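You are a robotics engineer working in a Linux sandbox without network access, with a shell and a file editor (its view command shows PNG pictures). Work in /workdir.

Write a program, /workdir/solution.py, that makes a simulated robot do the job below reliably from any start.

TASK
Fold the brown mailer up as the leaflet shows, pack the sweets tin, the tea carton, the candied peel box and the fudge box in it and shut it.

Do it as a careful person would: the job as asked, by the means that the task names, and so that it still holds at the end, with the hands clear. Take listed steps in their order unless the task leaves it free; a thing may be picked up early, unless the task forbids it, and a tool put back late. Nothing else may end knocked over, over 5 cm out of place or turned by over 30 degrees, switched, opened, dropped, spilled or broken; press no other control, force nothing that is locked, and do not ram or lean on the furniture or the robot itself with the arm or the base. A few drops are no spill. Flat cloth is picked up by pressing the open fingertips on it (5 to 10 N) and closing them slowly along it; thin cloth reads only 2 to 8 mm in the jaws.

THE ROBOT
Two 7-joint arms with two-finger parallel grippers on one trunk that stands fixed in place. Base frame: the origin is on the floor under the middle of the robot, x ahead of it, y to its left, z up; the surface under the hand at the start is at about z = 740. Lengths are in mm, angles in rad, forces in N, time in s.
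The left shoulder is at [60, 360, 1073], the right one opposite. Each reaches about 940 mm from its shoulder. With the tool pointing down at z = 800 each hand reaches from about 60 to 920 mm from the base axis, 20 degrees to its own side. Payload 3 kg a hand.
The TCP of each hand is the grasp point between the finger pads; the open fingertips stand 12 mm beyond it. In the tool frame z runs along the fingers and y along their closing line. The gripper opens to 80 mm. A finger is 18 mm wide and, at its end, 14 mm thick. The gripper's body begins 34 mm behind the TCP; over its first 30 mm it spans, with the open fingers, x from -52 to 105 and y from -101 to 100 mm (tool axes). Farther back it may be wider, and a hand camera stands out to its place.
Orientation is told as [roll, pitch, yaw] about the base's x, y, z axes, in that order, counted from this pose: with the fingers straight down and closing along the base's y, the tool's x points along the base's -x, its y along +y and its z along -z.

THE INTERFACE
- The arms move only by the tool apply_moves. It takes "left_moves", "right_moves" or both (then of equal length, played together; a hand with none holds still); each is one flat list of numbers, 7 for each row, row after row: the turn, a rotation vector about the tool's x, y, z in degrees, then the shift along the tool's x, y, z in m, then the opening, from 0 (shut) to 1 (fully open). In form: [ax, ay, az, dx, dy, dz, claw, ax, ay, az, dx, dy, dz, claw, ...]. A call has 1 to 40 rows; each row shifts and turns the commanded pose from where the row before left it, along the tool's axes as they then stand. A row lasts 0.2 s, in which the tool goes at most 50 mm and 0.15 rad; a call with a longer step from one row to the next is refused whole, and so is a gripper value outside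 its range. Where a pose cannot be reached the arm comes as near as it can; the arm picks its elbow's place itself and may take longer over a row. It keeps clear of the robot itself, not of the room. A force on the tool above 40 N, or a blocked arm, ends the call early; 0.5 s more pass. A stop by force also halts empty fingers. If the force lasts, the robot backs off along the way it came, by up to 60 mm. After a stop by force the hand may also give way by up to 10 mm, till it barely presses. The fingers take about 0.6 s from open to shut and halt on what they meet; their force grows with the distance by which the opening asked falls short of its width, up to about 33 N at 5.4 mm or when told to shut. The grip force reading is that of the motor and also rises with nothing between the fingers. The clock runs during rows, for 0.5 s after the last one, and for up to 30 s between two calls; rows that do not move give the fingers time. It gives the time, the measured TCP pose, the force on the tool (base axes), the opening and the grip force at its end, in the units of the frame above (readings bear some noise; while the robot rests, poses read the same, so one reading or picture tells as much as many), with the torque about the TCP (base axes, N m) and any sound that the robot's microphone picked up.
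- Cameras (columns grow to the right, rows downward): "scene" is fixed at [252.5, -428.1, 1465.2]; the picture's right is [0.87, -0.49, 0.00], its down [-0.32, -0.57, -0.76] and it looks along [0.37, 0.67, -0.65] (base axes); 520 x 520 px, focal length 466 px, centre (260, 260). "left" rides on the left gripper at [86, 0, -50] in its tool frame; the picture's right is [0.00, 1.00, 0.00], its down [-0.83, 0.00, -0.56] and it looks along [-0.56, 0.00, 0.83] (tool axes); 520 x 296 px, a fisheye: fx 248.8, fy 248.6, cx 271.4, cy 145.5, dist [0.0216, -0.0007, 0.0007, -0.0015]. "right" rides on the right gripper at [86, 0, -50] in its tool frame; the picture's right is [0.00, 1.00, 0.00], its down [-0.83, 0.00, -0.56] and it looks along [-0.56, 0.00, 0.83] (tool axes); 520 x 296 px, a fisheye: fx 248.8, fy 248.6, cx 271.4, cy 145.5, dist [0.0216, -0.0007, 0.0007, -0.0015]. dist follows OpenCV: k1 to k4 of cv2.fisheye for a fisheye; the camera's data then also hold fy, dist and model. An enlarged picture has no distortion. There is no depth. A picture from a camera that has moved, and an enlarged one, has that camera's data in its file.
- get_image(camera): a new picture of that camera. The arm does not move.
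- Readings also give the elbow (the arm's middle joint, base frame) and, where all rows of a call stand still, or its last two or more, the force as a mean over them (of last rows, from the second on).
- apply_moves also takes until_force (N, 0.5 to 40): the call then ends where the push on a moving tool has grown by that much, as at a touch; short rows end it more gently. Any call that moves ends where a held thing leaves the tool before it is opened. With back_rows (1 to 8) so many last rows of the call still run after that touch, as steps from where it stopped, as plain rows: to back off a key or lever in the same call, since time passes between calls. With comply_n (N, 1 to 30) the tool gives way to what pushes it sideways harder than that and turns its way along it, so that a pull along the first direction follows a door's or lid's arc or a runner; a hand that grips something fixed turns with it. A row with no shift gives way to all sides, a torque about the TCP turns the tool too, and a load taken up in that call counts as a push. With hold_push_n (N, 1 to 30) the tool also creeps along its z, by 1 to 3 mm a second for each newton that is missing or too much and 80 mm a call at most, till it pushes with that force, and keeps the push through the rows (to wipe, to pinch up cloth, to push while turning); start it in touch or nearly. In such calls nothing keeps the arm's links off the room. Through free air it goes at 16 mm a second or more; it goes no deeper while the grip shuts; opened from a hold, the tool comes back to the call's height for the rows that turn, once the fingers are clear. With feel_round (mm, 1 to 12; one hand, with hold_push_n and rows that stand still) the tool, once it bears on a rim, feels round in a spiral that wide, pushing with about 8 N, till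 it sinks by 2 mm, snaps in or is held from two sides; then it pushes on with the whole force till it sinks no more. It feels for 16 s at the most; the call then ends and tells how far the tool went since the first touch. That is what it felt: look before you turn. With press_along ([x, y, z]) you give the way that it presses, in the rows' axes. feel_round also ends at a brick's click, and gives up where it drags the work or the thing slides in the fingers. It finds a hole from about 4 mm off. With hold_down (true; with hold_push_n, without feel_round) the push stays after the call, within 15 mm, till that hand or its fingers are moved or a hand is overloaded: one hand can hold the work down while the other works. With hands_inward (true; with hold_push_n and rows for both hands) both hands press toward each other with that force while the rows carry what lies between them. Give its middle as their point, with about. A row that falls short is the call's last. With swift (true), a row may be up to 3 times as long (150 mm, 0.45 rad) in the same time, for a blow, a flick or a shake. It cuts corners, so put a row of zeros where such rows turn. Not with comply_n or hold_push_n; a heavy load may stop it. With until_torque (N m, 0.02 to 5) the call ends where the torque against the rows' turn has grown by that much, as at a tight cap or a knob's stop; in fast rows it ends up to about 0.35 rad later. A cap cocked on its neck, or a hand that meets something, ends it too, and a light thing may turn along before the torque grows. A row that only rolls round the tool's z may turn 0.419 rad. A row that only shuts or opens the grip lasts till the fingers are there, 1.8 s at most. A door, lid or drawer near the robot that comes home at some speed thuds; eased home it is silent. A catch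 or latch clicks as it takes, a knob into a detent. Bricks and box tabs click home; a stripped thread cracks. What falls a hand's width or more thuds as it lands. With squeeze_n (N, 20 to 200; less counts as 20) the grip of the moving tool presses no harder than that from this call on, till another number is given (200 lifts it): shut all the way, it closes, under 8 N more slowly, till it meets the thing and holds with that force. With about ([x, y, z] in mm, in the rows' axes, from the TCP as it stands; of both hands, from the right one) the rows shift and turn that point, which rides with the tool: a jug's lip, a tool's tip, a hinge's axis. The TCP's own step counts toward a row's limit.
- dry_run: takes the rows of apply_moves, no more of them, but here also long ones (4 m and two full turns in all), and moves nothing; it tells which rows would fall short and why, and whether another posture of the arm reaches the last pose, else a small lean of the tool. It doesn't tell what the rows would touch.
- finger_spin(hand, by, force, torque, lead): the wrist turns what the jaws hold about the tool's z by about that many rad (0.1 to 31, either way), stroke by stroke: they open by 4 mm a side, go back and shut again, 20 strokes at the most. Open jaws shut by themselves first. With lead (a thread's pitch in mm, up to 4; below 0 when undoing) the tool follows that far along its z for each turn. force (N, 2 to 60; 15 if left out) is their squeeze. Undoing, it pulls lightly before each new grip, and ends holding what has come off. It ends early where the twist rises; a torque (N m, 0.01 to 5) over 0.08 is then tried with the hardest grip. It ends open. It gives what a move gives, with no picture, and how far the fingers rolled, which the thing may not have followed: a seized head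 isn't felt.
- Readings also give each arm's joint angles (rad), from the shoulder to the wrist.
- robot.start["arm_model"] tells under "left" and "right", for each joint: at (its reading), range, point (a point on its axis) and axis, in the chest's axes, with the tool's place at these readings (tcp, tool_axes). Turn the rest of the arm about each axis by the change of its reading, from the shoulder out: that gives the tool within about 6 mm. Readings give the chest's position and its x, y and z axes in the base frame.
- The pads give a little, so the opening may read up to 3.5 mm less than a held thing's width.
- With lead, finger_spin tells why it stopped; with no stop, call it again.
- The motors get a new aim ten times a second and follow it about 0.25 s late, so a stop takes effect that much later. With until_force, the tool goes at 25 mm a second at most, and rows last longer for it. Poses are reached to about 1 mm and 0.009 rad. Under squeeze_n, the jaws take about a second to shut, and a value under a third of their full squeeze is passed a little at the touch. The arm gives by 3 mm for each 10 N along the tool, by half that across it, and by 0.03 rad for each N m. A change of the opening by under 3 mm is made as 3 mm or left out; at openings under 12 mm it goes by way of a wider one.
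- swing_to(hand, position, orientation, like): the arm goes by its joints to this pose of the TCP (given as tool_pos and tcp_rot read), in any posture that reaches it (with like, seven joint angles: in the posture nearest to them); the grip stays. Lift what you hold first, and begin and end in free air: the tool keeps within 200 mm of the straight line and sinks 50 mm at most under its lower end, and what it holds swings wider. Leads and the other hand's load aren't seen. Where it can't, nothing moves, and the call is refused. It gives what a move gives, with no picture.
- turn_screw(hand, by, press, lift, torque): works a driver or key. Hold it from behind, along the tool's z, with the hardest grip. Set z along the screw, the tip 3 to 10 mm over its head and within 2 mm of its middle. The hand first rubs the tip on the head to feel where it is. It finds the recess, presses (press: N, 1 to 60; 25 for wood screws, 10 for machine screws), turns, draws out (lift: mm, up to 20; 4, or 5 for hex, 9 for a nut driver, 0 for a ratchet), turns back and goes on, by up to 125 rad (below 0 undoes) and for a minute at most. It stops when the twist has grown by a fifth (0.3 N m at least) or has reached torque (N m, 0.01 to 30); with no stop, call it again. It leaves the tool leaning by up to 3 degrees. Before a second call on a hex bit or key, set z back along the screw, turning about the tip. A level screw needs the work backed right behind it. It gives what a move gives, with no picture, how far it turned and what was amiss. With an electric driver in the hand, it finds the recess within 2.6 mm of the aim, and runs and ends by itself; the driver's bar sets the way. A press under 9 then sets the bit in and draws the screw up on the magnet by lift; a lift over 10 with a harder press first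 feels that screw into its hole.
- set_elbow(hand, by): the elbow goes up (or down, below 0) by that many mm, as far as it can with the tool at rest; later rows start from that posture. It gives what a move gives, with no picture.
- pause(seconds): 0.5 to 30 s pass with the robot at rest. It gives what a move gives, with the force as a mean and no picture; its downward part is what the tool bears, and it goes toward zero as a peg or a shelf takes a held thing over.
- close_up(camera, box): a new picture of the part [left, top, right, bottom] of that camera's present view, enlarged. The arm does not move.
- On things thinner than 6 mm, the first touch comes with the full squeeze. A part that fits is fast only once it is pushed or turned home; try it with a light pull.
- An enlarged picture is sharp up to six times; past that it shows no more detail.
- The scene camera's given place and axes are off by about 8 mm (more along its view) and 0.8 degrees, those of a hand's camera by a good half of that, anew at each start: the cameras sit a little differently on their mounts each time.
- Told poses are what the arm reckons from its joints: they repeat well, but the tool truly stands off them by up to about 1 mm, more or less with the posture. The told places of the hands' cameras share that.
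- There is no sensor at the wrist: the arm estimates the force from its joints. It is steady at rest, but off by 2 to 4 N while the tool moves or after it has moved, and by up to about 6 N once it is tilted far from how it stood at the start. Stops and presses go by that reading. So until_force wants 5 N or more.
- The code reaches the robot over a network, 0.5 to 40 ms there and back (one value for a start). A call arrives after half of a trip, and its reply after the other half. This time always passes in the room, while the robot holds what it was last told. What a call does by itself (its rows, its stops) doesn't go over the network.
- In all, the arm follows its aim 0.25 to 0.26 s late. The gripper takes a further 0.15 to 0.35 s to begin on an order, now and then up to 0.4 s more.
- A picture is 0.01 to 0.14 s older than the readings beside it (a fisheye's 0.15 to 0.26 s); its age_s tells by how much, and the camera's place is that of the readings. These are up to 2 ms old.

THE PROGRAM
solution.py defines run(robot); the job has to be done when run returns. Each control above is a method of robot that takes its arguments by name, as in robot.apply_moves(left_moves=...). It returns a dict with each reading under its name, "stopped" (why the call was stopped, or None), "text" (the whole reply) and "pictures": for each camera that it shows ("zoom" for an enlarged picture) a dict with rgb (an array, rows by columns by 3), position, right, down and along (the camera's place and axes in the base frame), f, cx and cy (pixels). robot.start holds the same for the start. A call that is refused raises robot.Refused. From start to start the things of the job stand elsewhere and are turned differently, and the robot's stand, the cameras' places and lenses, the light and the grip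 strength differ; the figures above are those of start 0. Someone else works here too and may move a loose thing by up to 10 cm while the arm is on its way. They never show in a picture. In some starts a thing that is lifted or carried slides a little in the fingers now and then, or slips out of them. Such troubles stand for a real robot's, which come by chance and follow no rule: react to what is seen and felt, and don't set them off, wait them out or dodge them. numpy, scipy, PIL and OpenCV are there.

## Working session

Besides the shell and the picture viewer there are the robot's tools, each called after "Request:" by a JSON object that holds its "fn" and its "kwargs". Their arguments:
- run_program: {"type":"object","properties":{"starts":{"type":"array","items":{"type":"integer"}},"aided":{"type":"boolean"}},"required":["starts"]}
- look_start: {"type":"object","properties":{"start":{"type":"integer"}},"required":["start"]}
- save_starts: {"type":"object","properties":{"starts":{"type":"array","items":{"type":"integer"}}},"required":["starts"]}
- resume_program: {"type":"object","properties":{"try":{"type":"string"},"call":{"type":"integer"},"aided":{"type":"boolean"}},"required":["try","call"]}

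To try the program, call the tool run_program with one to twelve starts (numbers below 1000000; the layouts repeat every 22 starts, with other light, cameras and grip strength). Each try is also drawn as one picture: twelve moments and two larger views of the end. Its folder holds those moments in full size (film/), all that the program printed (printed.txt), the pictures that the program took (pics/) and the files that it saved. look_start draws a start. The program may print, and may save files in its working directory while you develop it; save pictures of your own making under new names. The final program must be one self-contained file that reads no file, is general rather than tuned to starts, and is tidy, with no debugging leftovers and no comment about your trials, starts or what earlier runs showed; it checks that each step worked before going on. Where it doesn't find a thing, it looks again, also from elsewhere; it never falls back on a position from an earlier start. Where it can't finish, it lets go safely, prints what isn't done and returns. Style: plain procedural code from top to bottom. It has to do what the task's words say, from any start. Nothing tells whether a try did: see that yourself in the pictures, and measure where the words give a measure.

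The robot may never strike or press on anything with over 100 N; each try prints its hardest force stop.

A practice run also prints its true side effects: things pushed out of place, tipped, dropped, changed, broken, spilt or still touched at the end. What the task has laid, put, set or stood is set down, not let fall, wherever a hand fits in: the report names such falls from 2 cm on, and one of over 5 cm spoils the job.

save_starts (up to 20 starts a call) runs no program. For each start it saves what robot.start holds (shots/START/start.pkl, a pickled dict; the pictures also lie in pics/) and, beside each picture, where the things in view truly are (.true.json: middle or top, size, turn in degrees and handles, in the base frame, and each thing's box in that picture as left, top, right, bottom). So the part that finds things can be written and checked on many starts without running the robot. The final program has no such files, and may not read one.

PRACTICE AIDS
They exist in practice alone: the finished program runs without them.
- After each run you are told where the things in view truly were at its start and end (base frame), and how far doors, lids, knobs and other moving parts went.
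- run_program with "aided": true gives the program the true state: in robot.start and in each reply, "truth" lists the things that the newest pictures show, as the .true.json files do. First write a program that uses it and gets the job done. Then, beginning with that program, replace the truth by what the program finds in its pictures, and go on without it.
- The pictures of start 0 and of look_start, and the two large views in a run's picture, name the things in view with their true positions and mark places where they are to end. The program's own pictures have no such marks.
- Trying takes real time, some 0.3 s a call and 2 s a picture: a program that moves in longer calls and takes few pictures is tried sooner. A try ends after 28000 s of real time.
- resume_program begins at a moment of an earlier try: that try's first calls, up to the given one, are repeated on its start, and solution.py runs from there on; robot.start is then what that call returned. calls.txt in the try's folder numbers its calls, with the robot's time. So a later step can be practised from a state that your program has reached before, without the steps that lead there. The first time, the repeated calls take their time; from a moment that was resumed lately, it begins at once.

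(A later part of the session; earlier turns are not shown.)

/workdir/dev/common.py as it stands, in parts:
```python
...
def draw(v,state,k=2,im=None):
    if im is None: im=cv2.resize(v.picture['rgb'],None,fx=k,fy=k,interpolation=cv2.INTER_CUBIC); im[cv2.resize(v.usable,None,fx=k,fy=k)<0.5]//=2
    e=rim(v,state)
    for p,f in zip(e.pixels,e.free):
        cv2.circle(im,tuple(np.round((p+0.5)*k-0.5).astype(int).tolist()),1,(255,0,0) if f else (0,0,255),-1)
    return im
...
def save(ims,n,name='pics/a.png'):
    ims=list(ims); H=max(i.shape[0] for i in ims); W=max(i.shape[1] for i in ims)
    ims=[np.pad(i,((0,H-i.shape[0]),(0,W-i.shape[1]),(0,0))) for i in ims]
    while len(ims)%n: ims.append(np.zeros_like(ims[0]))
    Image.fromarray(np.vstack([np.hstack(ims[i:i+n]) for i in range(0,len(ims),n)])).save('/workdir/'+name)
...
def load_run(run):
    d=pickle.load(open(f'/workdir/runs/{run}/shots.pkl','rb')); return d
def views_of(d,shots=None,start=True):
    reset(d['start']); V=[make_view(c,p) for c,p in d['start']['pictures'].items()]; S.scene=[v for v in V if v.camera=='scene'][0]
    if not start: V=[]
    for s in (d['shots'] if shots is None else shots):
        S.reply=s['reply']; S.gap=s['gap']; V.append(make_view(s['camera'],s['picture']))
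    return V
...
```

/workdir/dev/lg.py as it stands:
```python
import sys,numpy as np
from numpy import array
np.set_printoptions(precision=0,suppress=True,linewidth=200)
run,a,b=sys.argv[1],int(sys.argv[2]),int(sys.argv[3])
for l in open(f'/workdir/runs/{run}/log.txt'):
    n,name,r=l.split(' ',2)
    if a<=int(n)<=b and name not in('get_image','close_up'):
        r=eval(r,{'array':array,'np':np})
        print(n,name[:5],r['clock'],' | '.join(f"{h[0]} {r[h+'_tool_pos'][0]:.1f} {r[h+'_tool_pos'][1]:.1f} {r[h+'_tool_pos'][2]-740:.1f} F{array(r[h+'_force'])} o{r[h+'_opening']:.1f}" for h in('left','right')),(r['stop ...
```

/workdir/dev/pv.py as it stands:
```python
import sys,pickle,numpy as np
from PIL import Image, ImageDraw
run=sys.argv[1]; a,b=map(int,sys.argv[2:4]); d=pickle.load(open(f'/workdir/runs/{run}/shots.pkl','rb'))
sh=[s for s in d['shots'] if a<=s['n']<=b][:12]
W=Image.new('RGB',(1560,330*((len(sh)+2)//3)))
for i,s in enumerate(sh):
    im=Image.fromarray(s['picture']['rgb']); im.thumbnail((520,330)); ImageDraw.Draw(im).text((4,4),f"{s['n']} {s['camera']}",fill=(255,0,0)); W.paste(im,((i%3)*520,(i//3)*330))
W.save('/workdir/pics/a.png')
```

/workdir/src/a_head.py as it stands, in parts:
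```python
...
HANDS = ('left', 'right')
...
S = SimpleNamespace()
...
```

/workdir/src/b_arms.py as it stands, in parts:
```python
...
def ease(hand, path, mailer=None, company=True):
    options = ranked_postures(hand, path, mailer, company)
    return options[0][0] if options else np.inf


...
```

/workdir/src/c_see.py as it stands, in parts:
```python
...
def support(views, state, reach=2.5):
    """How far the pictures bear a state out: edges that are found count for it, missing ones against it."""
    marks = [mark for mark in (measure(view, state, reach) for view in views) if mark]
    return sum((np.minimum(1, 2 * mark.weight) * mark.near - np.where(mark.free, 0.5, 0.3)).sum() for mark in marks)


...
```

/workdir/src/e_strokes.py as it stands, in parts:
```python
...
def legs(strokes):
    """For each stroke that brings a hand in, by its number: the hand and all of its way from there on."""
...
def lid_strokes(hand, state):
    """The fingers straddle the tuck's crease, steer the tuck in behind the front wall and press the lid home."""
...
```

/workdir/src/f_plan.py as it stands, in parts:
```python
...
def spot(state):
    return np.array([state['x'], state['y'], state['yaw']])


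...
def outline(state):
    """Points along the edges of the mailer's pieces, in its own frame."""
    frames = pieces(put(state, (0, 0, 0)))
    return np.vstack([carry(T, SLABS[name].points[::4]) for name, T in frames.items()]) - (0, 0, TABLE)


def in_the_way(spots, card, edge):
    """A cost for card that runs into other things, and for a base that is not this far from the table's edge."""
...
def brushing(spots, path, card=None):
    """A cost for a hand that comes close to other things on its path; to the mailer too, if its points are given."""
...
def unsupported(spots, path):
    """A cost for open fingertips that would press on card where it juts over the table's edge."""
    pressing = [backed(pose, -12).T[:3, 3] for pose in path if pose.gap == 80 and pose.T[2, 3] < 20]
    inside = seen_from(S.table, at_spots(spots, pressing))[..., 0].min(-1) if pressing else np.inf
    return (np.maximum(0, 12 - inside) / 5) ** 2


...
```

```bash
cd /workdir; python3 dev/lg.py 100_start31 438 514; python3 dev/pv.py 100_start31 436 470
```

```text
439 swing 753.9 l 490.5 316.5 240.9 F[-0.  0.  0.] o79.6 | r 377.6 -120.0 240.9 F[ 1. -0. -1.] o79.6  
440 swing 756.0 l 490.5 316.7 241.0 F[0. 0. 0.] o79.6 | r 415.9 50.7 281.6 F[-0. -1.  1.] o79.6  
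441 apply 757.9 l 490.3 316.7 241.3 F[ 0. -0.  0.] o79.6 | r 415.1 51.0 128.1 F[-2.  0. 12.] o39.6  
442 pause 758.9 l 490.4 316.9 241.1 F[ 0. -0.  0.] o79.6 | r 415.3 50.7 127.7 F[-2.  0. 10.] o39.6  
445 apply 765.1 l 490.1 316.5 241.4 F[-0. -0.  0.] o79.6 | r 423.7 71.0 74.6 F[-3. -8. 28.] o39.6  
446 apply 766.4 l 490.2 316.5 241.2 F[-0. -0.  0.] o79.6 | r 421.9 71.7 71.0 F[-3. -7. 25.] o0.0  
447 apply 767.7 l 490.7 316.7 240.9 F[-0. -0. -0.] o79.6 | r 415.7 51.7 116.9 F[ 1.  0. -1.] o0.0  
448 apply 769.5 l 490.3 316.9 480.4 F[ 0. -0. -1.] o79.6 | r 415.9 51.9 117.0 F[ 0.  1. -1.] o0.0  
449 swing 771.9 l 316.7 391.9 240.3 F[-1. -1. -1.] o79.6 | r 415.9 51.9 117.0 F[ 0.  1. -0.] o0.0  
450 swing 774.2 l 316.6 391.8 240.7 F[-1. -1. -2.] o79.6 | r 455.6 -44.6 240.6 F[ 0.  1. -1.] o0.0  
451 apply 775.7 l 316.6 391.9 240.7 F[-1. -1. -2.] o79.6 | r 455.6 -44.5 240.7 F[ 1.  1. -1.] o79.9  
452 pause 776.7 l 316.6 391.9 240.7 F[-1. -1. -2.] o79.6 | r 455.6 -44.5 240.7 F[ 0.  1. -1.] o79.9  
456 swing 781.6 l 540.4 74.4 362.5 F[ 0. -1.  0.] o79.6 | r 455.6 -44.6 240.7 F[ 0.  0. -0.] o79.9  
457 apply 783.3 l 540.1 74.7 282.4 F[-0. -0. -0.] o37.8 | r 455.4 -44.4 240.9 F[-0.  1.  0.] o79.9  
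458 pause 784.3 l 540.5 74.6 282.6 F[ 0. -1. -0.] o37.8 | r 455.6 -44.6 240.7 F[ 0.  0. -0.] o79.9  
461 apply 785.4 l 542.0 74.9 233.0 F[ 0. -0. -0.] o37.8 | r 455.4 -44.5 240.8 F[ 0. -1. -1.] o79.9  
462 apply 789.0 l 520.9 73.4 186.4 F[-1. -0.  6.] o38.9 | r 455.4 -44.6 240.8 F[ 0. -1. -2.] o79.9 stopped in row 14 (left hand): 
463 apply 790.4 l 511.7 74.1 245.1 F[ 0. -0. -1.] o52.9 | r 455.7 -44.6 240.7 F[ 0. -1. -2.] o79.9  
464 swing 791.7 l 511.7 73.9 245.2 F[ 0. -0. -1.] o52.9 | r 453.2 -151.0 240.8 F[-1. -0. -1.] o79.9  
465 swing 794.0 l 453.3 299.7 240.4 F[-1. -1. -1.] o52.9 | r 452.7 -150.6 240.7 F[-1. -0.  0.] o79.9  
466 apply 795.5 l 453.4 299.7 240.5 F[-1. -2. -1.] o79.9 | r 452.7 -150.8 240.7 F[-1. -0.  0.] o79.9  
467 pause 796.5 l 453.4 299.7 240.5 F[-1. -1. -1.] o79.9 | r 452.7 -150.8 240.7 F[-1.  0.  0.] o79.9  
471 swing 802.0 l 516.5 75.2 279.0 F[ 0. -1. -1.] o79.9 | r 452.7 -150.9 240.7 F[-0. -0.  0.] o79.9  
472 apply 803.5 l 516.5 75.5 278.9 F[ 0. -1. -1.] o36.7 | r 452.7 -150.7 240.7 F[-0. -0.  0.] o79.9  
473 pause 804.5 l 516.5 75.5 278.9 F[ 0. -1. -1.] o36.7 | r 452.7 -150.7 240.7 F[-0. -0.  0.] o79.9  
476 apply 805.6 l 524.4 76.1 229.4 F[-0.  0. -1.] o36.7 | r 452.8 -150.8 241.1 F[-1. -0.  1.] o79.9  
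477 apply 808.6 l 512.2 75.0 162.8 F[-0. -1.  2.] o39.6 | r 452.9 -150.8 241.0 F[ 0. -0.  1.] o79.9  
478 swing 811.2 l 511.8 75.4 162.4 F[-0. -0.  1.] o39.2 | r 620.0 -58.5 159.6 F[ 0. -0. -1.] o79.9  
479 apply 812.9 l 511.7 75.4 162.4 F[-0. -1.  1.] o39.2 | r 620.0 -58.6 159.6 F[ 0. -0. -1.] o0.0  
480 apply 814.4 l 511.7 75.4 162.5 F[-0. -1.  1.] o39.2 | r 607.3 1.5 49.0 F[-0.  0. -0.] o0.0  
481 apply 815.9 l 511.8 75.4 162.5 F[ 0. -1.  1.] o39.2 | r 584.2 1.3 49.9 F[ 0. -0. -1.] o0.0  
482 apply 819.0 l 484.0 73.5 135.6 F[0. 1. 4.] o40.3 | r 584.1 1.5 49.8 F[ 1. -1. -1.] o0.0 stopped in row 11 (left hand): 
483 apply 820.4 l 463.9 75.5 192.6 F[-1. -0. -4.] o40.3 | r 584.2 1.4 49.7 F[ 0. -1. -1.] o0.0  
484 apply 821.7 l 464.4 75.7 192.1 F[-1. -0. -4.] o40.3 | r 610.8 -25.3 96.8 F[ 1.  0. -2.] o0.0  
485 swing 824.5 l 464.3 75.6 192.1 F[-1. -1. -4.] o40.3 | r 455.7 -150.9 241.0 F[ 1.  0. -1.] o0.0  
486 apply 826.0 l 464.3 75.7 192.1 F[-1. -1. -4.] o40.3 | r 456.1 -150.5 240.7 F[ 1.  0. -2.] o79.6  
487 swing 829.1 l 451.3 300.4 240.8 F[ 0. -0. -1.] o38.9 | r 456.0 -150.5 240.7 F[ 0.  0. -1.] o79.6  
488 apply 830.6 l 451.5 300.4 240.7 F[ 0. -0. -1.] o79.6 | r 456.0 -150.6 240.7 F[ 0.  0. -1.] o79.6  
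489 pause 831.6 l 451.5 300.4 240.7 F[ 0. -0. -1.] o79.6 | r 456.0 -150.6 240.7 F[ 0.  0. -1.] o79.6  
493 apply 851.3 l 451.3 300.4 240.6 F[ 0. -0. -1.] o79.6 | r 455.5 -150.3 480.8 F[-0. -1. -1.] o79.6  
494 swing 854.1 l 451.2 300.3 240.7 F[ 0.  0. -1.] o79.6 | r 512.0 210.6 282.7 F[ 1.  0. -1.] o79.6  
495 apply 855.4 l 451.2 300.2 240.7 F[ 0.  0. -1.] o79.6 | r 511.9 210.5 282.9 F[ 1.  0. -1.] o37.1  
496 pause 856.4 l 451.2 300.2 240.7 F[ 0.  0. -1.] o79.6 | r 511.9 210.5 282.8 F[ 1.  0. -0.] o37.1  
499 apply 857.5 l 451.1 300.1 240.7 F[ 0.  0. -0.] o79.6 | r 512.3 210.1 233.1 F[ 0. -0. -0.] o37.1  
500 apply 860.8 l 451.2 300.2 240.7 F[-0. -0.  0.] o79.6 | r 478.0 205.7 162.3 F[1. 0. 2.] o39.6  
501 apply 862.6 l 450.9 300.6 480.4 F[-0.  0. -2.] o79.6 | r 477.6 205.8 162.0 F[1. 0. 1.] o39.6  
502 swing 864.6 l 568.0 353.0 239.7 F[1. 0. 0.] o79.6 | r 477.8 206.0 161.9 F[-1. -1.  2.] o39.2  
503 apply 866.5 l 567.5 352.5 160.1 F[-1. -0.  1.] o0.0 | r 477.4 205.8 162.1 F[-0.  0.  1.] o39.2  
504 apply 868.0 l 563.2 291.8 49.3 F[ 0. -0.  0.] o0.0 | r 477.7 205.8 162.1 F[0. 0. 1.] o39.2  
505 apply 869.5 l 539.6 288.9 50.3 F[-0.  1. -0.] o0.0 | r 477.6 205.8 162.0 F[0. 0. 1.] o39.2  
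506 apply 872.8 l 539.4 288.8 50.2 F[-0.  0. -1.] o0.0 | r 446.4 204.4 135.3 F[-1.  2.  4.] o40.0 stopped in row 12 (right hand) 
507 apply 874.1 l 539.5 289.0 49.9 F[-0.  0. -0.] o0.0 | r 427.2 200.3 190.3 F[-0.  0. -4.] o40.3  
508 apply 875.4 l 562.7 317.4 97.8 F[-0.  1. -0.] o0.0 | r 426.8 200.6 190.2 F[-1.  0. -4.] o40.3  
509 swing 878.7 l 562.5 317.7 97.5 F[-0.  0. -0.] o0.0 | r 445.7 -24.6 240.8 F[ 0. -1. -1.] o38.9  
510 apply 880.3 l 562.4 317.8 97.6 F[-0.  0. -0.] o0.0 | r 445.8 -24.7 240.7 F[-1. -1. -1.] o79.9  
511 pause 881.4 l 562.4 317.8 97.6 F[-0.  0. -0.] o0.0 | r 445.8 -24.7 240.7 F[-0. -1. -1.] o79.9  
```

View /workdir/pics/a.png

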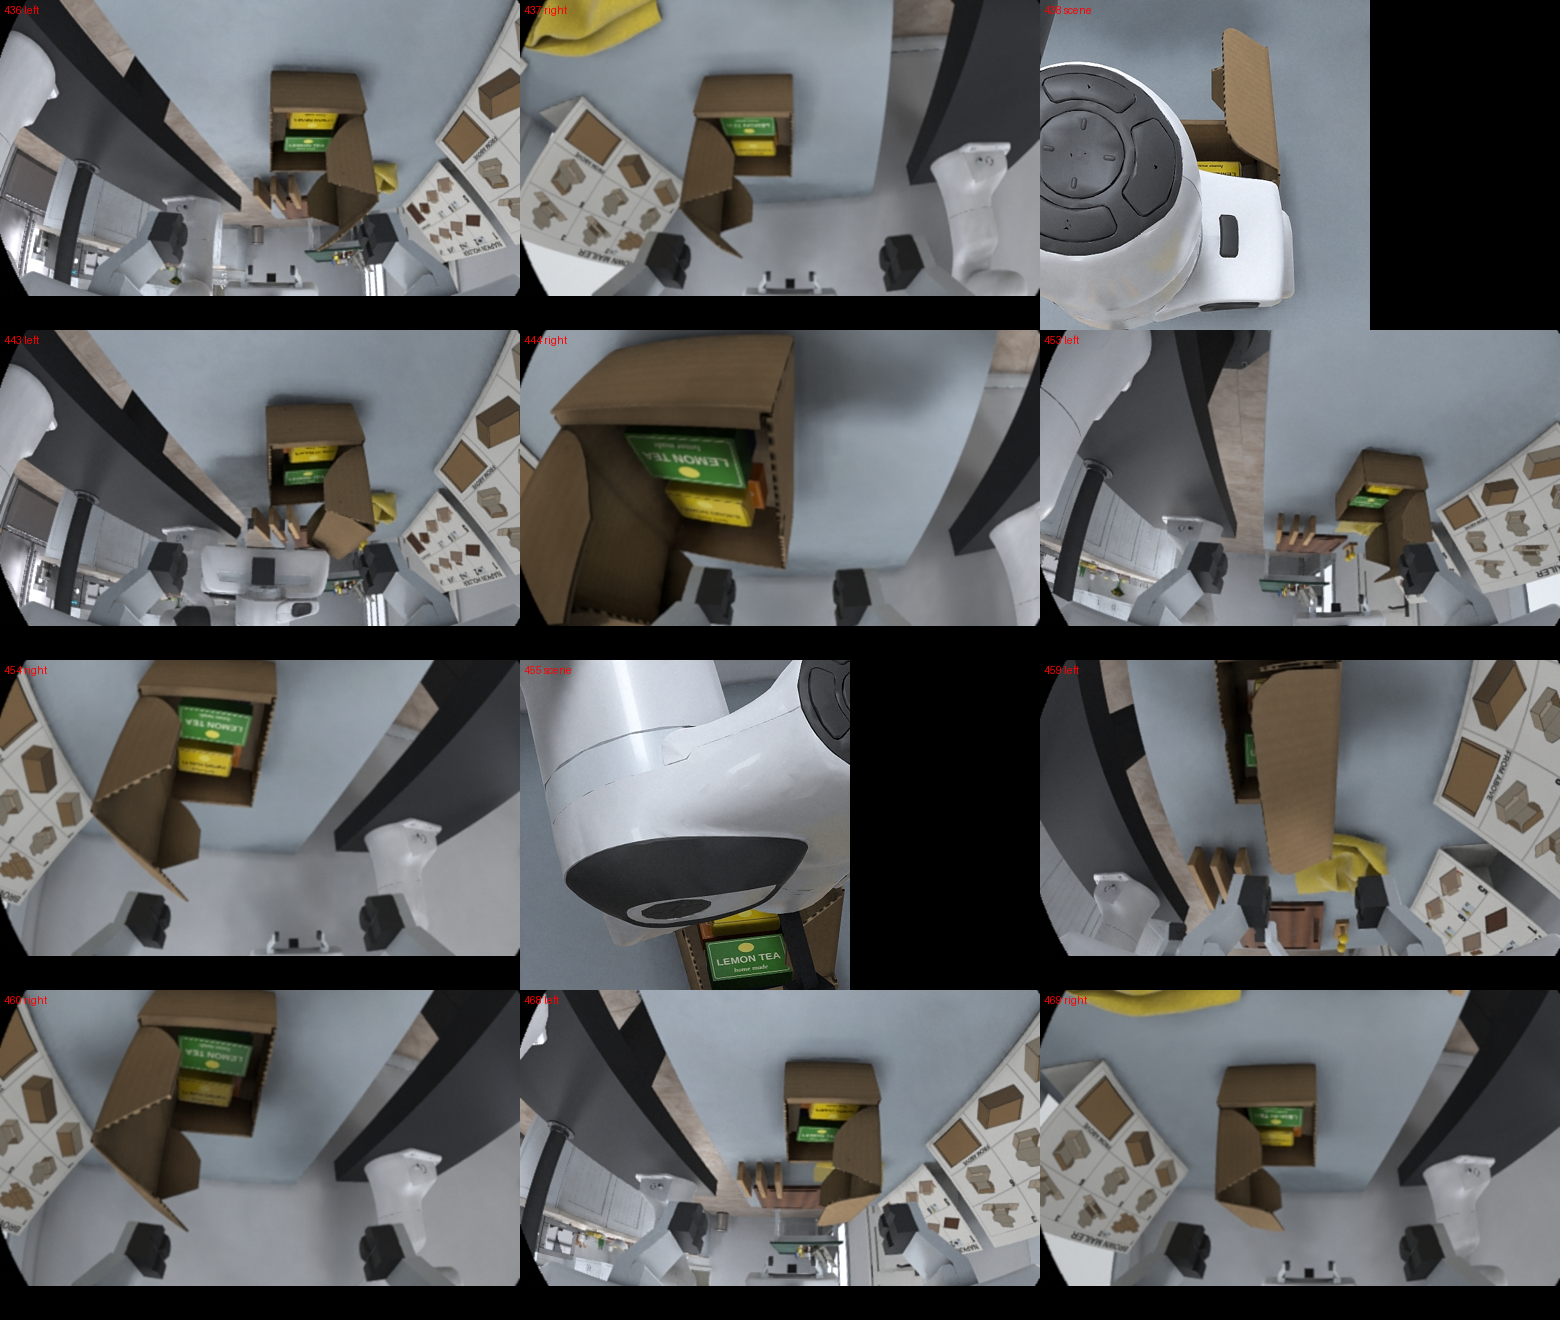

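```bash
cd /workdir; cat dev/p2.py; cat dev/q3.py; cat dev/ed.py; nproc; free -g
```

```text
exec(open('/workdir/dev/common.py').read())
def setup(i):
    import glob
    run=os.path.basename(sorted(glob.glob(f'/workdir/runs/07[2-9]_start{i}'))[0])
    d=load_run(run); V=views_of(d,d['shots'][:5])
    S.mailer=search(V[:3],'mailer',flat(0,0,0),((100,1050),(-750,750),6))[0][0]
    S.mailer=fit(V[:3], S.mailer, dict(x=30, y=30, yaw=10), (30, 20, 12, 6, 3), CAMERAS)[0]
    S.mailer,q=fit(V,S.mailer,dict(x=10,y=10,yaw=3),(8,5,3,2,2),CAMERAS)
    S.table=find_table(V); map_room(V); S.working, S.holding, S.packed, S.piles, S.mishaps = 'left', None, [], {1: 3, -1: 3}, []; return V
def picture(states):
    im=np.full((*S.free.shape,3),200,np.uint8); im[:75]=120
    for k,c in (('wall',(255,0,0)),('tall',(255,0,255)),('low',(0,0,255)),('goods',(0,160,0))): im[S.layers[k][1]==0]=c
    for st,c in zip(states,[(120,80,30),(255,255,0),(0,255,255),(255,255,255),(0,0,0),(255,128,0),(128,0,255),(0,100,100)]):
        m=footprint(st,S.table,*MAP); im[(m>0)&(cv2.erode(m,np.ones((3,3)))==0)]=c
    return im[40:230,100:]
if __name__=='__main__':
  ims=[]
  for i in map(int,sys.argv[1:]):
    setup(i); sts=[S.mailer]; t0=time.time()
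    p,c=spot_at_edge(); print(i,spot(S.mailer),'edge',p,round(c,1),round(time.time()-t0)); S.mailer=put(S.mailer,p); sts.append(S.mailer)
    for k,step in enumerate(STEPS):
        ah=outlook(k); cost=sum(easiest_way(s,st)[0]+(in_the_way(spot(st),outline(st),8) if k else 0) for s,st,b in ah if b)
        if 0<k and cost>2.5:
            t0=time.time(); p,c=spot_for(k); S.mailer=put(S.mailer,p); sts.append(S.mailer)
            print(f'   {step.name}: {cost:.1f} -> slide',p,f'{c:.1f} ({time.time()-t0:.0f}s)',f'{easiest_way(step,S.mailer)[0]:.1f}')
        elif cost>1: print(f'   {step.name}: {cost:.1f}')
        if not step.creases:
            t0=time.time()
            left=list(GOODS)
            for _ in range(9):
                if not left: break
                pl={n:without(n,carrying) for n in left}; n=min(left,key=lambda n:pl[n][0]); c=pl[n]
                fs={m:without(m,drawing) for m in left} if c[0]>4 else {n:(np.inf,)}
                m=min(fs,key=lambda m:fs[m][0]); f=fs[m]
                if f[0]+1<c[0]: print('      fetch',m,spot(S.goods[m]),round(f[0],1),f[1:4],spot(f[4]),round(time.time()-t0)); S.goods[m]=f[4]
                else: print('      ',n,spot(S.goods[n]),round(c[0],1),c[1:3]); left.remove(n); del S.goods[n]
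        S.mailer=after(step,S.mailer)
    ims.append(cv2.resize(picture(sts),None,fx=1.5,fy=1.5,interpolation=cv2.INTER_NEAREST))
  save(ims,3)
import sys; sys.argv=sys.argv[:1]
exec(open('/workdir/dev/common.py').read())
st=dict(name='mailer',x=0,y=0,yaw=0,**{'front wall':88,'back wall':78,'right back ear':76})
P=front_ear_strokes('right')[2].paths['right']
for a,p in zip(range(-30,141,17),P):
    card=cKDTree(surface({**st,'right front ear':max(a,-14)},4)-(0,0,TABLE)); m,r=hand_balls(p.T[:3,:3],p.T[:3,3],p.gap)
    g=card.query(m)[0]-r; print(a,p.T[:3,3].round(),'card',g[4:].min().round(),4+g[4:].argmin(),'table',(m[:,2]-r)[4:].min().round(),4+(m[:,2]-r)[4:].argmin())
def edit(p, *pairs):
    p='/workdir/'+p; s=open(p).read()
    for a,b in pairs:
        if isinstance(a,tuple):
            i=s.index(a[0]); j=s.index(a[1],i) if a[1] else len(s); s=s[:i]+b+s[j:]
        else:
            assert a in s,(p,a); s=s.replace(a,b)
    open(p,'w').write(s)
2
               total        used        free      shared  buff/cache   available
Mem:               3           0           3           0           0           3
Swap:              0           0           0
```

```bash
cd /workdir; cat dev/common.py; cat > dev/q5.py <<'E'
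import sys; sys.argv=sys.argv[:1]
exec(open('/workdir/dev/common.py').read())
d=load_run('100_start31')
num,state=pickle.loads(d['states'][438]); vars(S).update(state)
sh=[s for s in d['shots'] if s['n']==438][0]; S.reply=sh['reply']
for hand in HANDS:
    st=lid_strokes(hand,S.mailer)
    for h,p in legs(st).values(): print(hand,h,brushing(spot(S.mailer),p).round(1),unsupported(spot(S.mailer),p),round(ease(h,p,S.mailer,False),1))
print('in way',in_the_way(spot(S.mailer), outline(S.mailer), 8))
for a in (453,468,490,512,536):
    shots=[s for s in d['shots'] if a<=s['n']<=a+2]; V=views_of(d,shots); vars(S).update({k:state[k] for k in ('mounts','cast')})
    S.mounts=shots[0]['mounts']
    nxt=[s for s in d['shots'] if s['n']>a+2]; m=nxt[0]['mailer'] if nxt else m
    print(a,{k:round(v) for k,v in m.items() if k in('lid','tuck','left wing','right wing')})
    for w in ('left wing','right wing'):
        print('  ',w,[(x,round(support(V,{**m,w:x},4))) for x in range(60,125,6)])
E
python3 dev/q5.py
```

```text
import sys,pickle,json,glob,time,os; sys.path.insert(0,'/workdir/dev')
for f in sorted(glob.glob('/workdir/src/[a-y]_*.py')): exec(compile(open(f).read(),f,'exec'))
from PIL import Image
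np.set_printoptions(precision=2,suppress=True,linewidth=200)
def things(i):
    return {t['name']:t for f in glob.glob(f'/workdir/shots/{i}/pics/*.true.json') for t in json.load(open(f))['things']}
def draw(v,state,k=2,im=None):
    if im is None: im=cv2.resize(v.picture['rgb'],None,fx=k,fy=k,interpolation=cv2.INTER_CUBIC); im[cv2.resize(v.usable,None,fx=k,fy=k)<0.5]//=2
    e=rim(v,state)
    for p,f in zip(e.pixels,e.free):
        cv2.circle(im,tuple(np.round((p+0.5)*k-0.5).astype(int).tolist()),1,(255,0,0) if f else (0,0,255),-1)
    return im
def reset(s):
    S.cast={}; S.mounts={c:np.zeros(6) for c in('left','right','scene')}; S.gap={'left':80,'right':80}; S.reply=s; S.layers={}; load_arms(s); S.aim={h:measured(h) for h in HANDS}
def save(ims,n,name='pics/a.png'):
    ims=list(ims); H=max(i.shape[0] for i in ims); W=max(i.shape[1] for i in ims)
    ims=[np.pad(i,((0,H-i.shape[0]),(0,W-i.shape[1]),(0,0))) for i in ims]
    while len(ims)%n: ims.append(np.zeros_like(ims[0]))
    Image.fromarray(np.vstack([np.hstack(ims[i:i+n]) for i in range(0,len(ims),n)])).save('/workdir/'+name)
def ortho(v,T,xr,yr,cell,z=0):
    p=project(v,table_grid(T,xr,yr,cell,z)); return (cv2.remap(v.picture['rgb'],p.astype('f4'),None,cv2.INTER_LINEAR)*(0.4+0.6*(sample(v.usable,p)>0.9)[...,None])).astype('u1')
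def load_run(run):
    d=pickle.load(open(f'/workdir/runs/{run}/shots.pkl','rb')); return d
def views_of(d,shots=None,start=True):
    reset(d['start']); V=[make_view(c,p) for c,p in d['start']['pictures'].items()]; S.scene=[v for v in V if v.camera=='scene'][0]
    if not start: V=[]
    for s in (d['shots'] if shots is None else shots):
        S.reply=s['reply']; S.gap=s['gap']; V.append(make_view(s['camera'],s['picture']))
    return V
def true_state(T,name='brown mailer'):
    t=T[name]; return dict(name=name.replace('brown ',''),x=t['centre'][0],y=t['centre'][1],yaw=t['yaw'])
left left 0.0 0.0 0.0
left right 6.9 0.0 0.0
right right 0.0 0.0 0.0
right left 10.6 0.0 0.0
in way 0.0
453 {'lid': 2, 'left wing': 98, 'right wing': 98, 'tuck': 53}
   left wing [(60, -251), (66, -248), (72, -247), (78, -249), (84, -244), (90, -236), (96, -236), (102, -245), (108, -249), (114, -272), (120, -275)]
   right wing [(60, -240), (66, -233), (72, -233), (78, -235), (84, -237), (90, -241), (96, -239), (102, -242), (108, -250), (114, -259), (120, -265)]
468 {'lid': 8, 'left wing': 99, 'right wing': 98, 'tuck': 72}
   left wing [(60, -200), (66, -195), (72, -187), (78, -182), (84, -174), (90, -169), (96, -169), (102, -176), (108, -182), (114, -192), (120, -203)]
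   right wing [(60, -199), (66, -187), (72, -184), (78, -183), (84, -179), (90, -177), (96, -173), (102, -172), (108, -172), (114, -177), (120, -184)]
490 {'lid': 1, 'left wing': 96, 'right wing': 98, 'tuck': 80}
   left wing [(60, -274), (66, -274), (72, -278), (78, -277), (84, -276), (90, -275), (96, -271), (102, -274), (108, -275), (114, -273), (120, -280)]
   right wing [(60, -251), (66, -247), (72, -239), (78, -249), (84, -264), (90, -266), (96, -270), (102, -272), (108, -268), (114, -267), (120, -262)]
512 {'lid': 1, 'left wing': 96, 'right wing': 98, 'tuck': 83}
   left wing [(60, -166), (66, -166), (72, -166), (78, -167), (84, -165), (90, -166), (96, -166), (102, -162), (108, -159), (114, -157), (120, -157)]
   right wing [(60, -161), (66, -155), (72, -148), (78, -152), (84, -159), (90, -157), (96, -161), (102, -167), (108, -173), (114, -176), (120, -177)]
536 {'lid': 1, 'left wing': 96, 'right wing': 98, 'tuck': 83}
   left wing [(60, -760), (66, -759), (72, -761), (78, -761), (84, -758), (90, -759), (96, -759), (102, -756), (108, -750), (114, -750), (120, -753)]
   right wing [(60, -767), (66, -765), (72, -759), (78, -756), (84, -754), (90, -754), (96, -758), (102, -759), (108, -759), (114, -759), (120, -764)]
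```

```bash
cd /workdir; sed -i 's/V=views_of(d,shots);/V=views_of(d,shots,False);/' dev/q5.py; cat >> dev/q5.py <<'E'
    if a==468: save([draw(v,m) for v in V[:2]]+[draw(v,{**m,'right wing':76}) for v in V[:2]],2)
E
python3 dev/q5.py | tail -15
```

```text
453 {'lid': 2, 'left wing': 98, 'right wing': 98, 'tuck': 53}
   left wing [(60, 288), (66, 292), (72, 294), (78, 296), (84, 300), (90, 305), (96, 307), (102, 306), (108, 302), (114, 297), (120, 295)]
   right wing [(60, 315), (66, 323), (72, 324), (78, 323), (84, 320), (90, 315), (96, 311), (102, 304), (108, 298), (114, 297), (120, 293)]
468 {'lid': 8, 'left wing': 99, 'right wing': 98, 'tuck': 72}
   left wing [(60, 354), (66, 359), (72, 366), (78, 369), (84, 374), (90, 377), (96, 380), (102, 378), (108, 378), (114, 371), (120, 363)]
   right wing [(60, 368), (66, 375), (72, 380), (78, 382), (84, 381), (90, 379), (96, 378), (102, 375), (108, 373), (114, 374), (120, 373)]
490 {'lid': 1, 'left wing': 96, 'right wing': 98, 'tuck': 80}
   left wing [(60, 310), (66, 312), (72, 311), (78, 312), (84, 315), (90, 317), (96, 320), (102, 319), (108, 317), (114, 316), (120, 311)]
   right wing [(60, 316), (66, 322), (72, 328), (78, 328), (84, 326), (90, 324), (96, 321), (102, 319), (108, 320), (114, 321), (120, 324)]
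512 {'lid': 1, 'left wing': 96, 'right wing': 98, 'tuck': 83}
   left wing [(60, 305), (66, 305), (72, 306), (78, 307), (84, 307), (90, 308), (96, 309), (102, 308), (108, 310), (114, 310), (120, 310)]
   right wing [(60, 315), (66, 320), (72, 327), (78, 322), (84, 315), (90, 314), (96, 312), (102, 305), (108, 299), (114, 296), (120, 296)]
536 {'lid': 1, 'left wing': 96, 'right wing': 98, 'tuck': 83}
   left wing [(60, -288), (66, -288), (72, -289), (78, -288), (84, -285), (90, -286), (96, -285), (102, -285), (108, -281), (114, -283), (120, -285)]
   right wing [(60, -291), (66, -289), (72, -284), (78, -282), (84, -281), (90, -284), (96, -285), (102, -286), (108, -287), (114, -287), (120, -291)]
```

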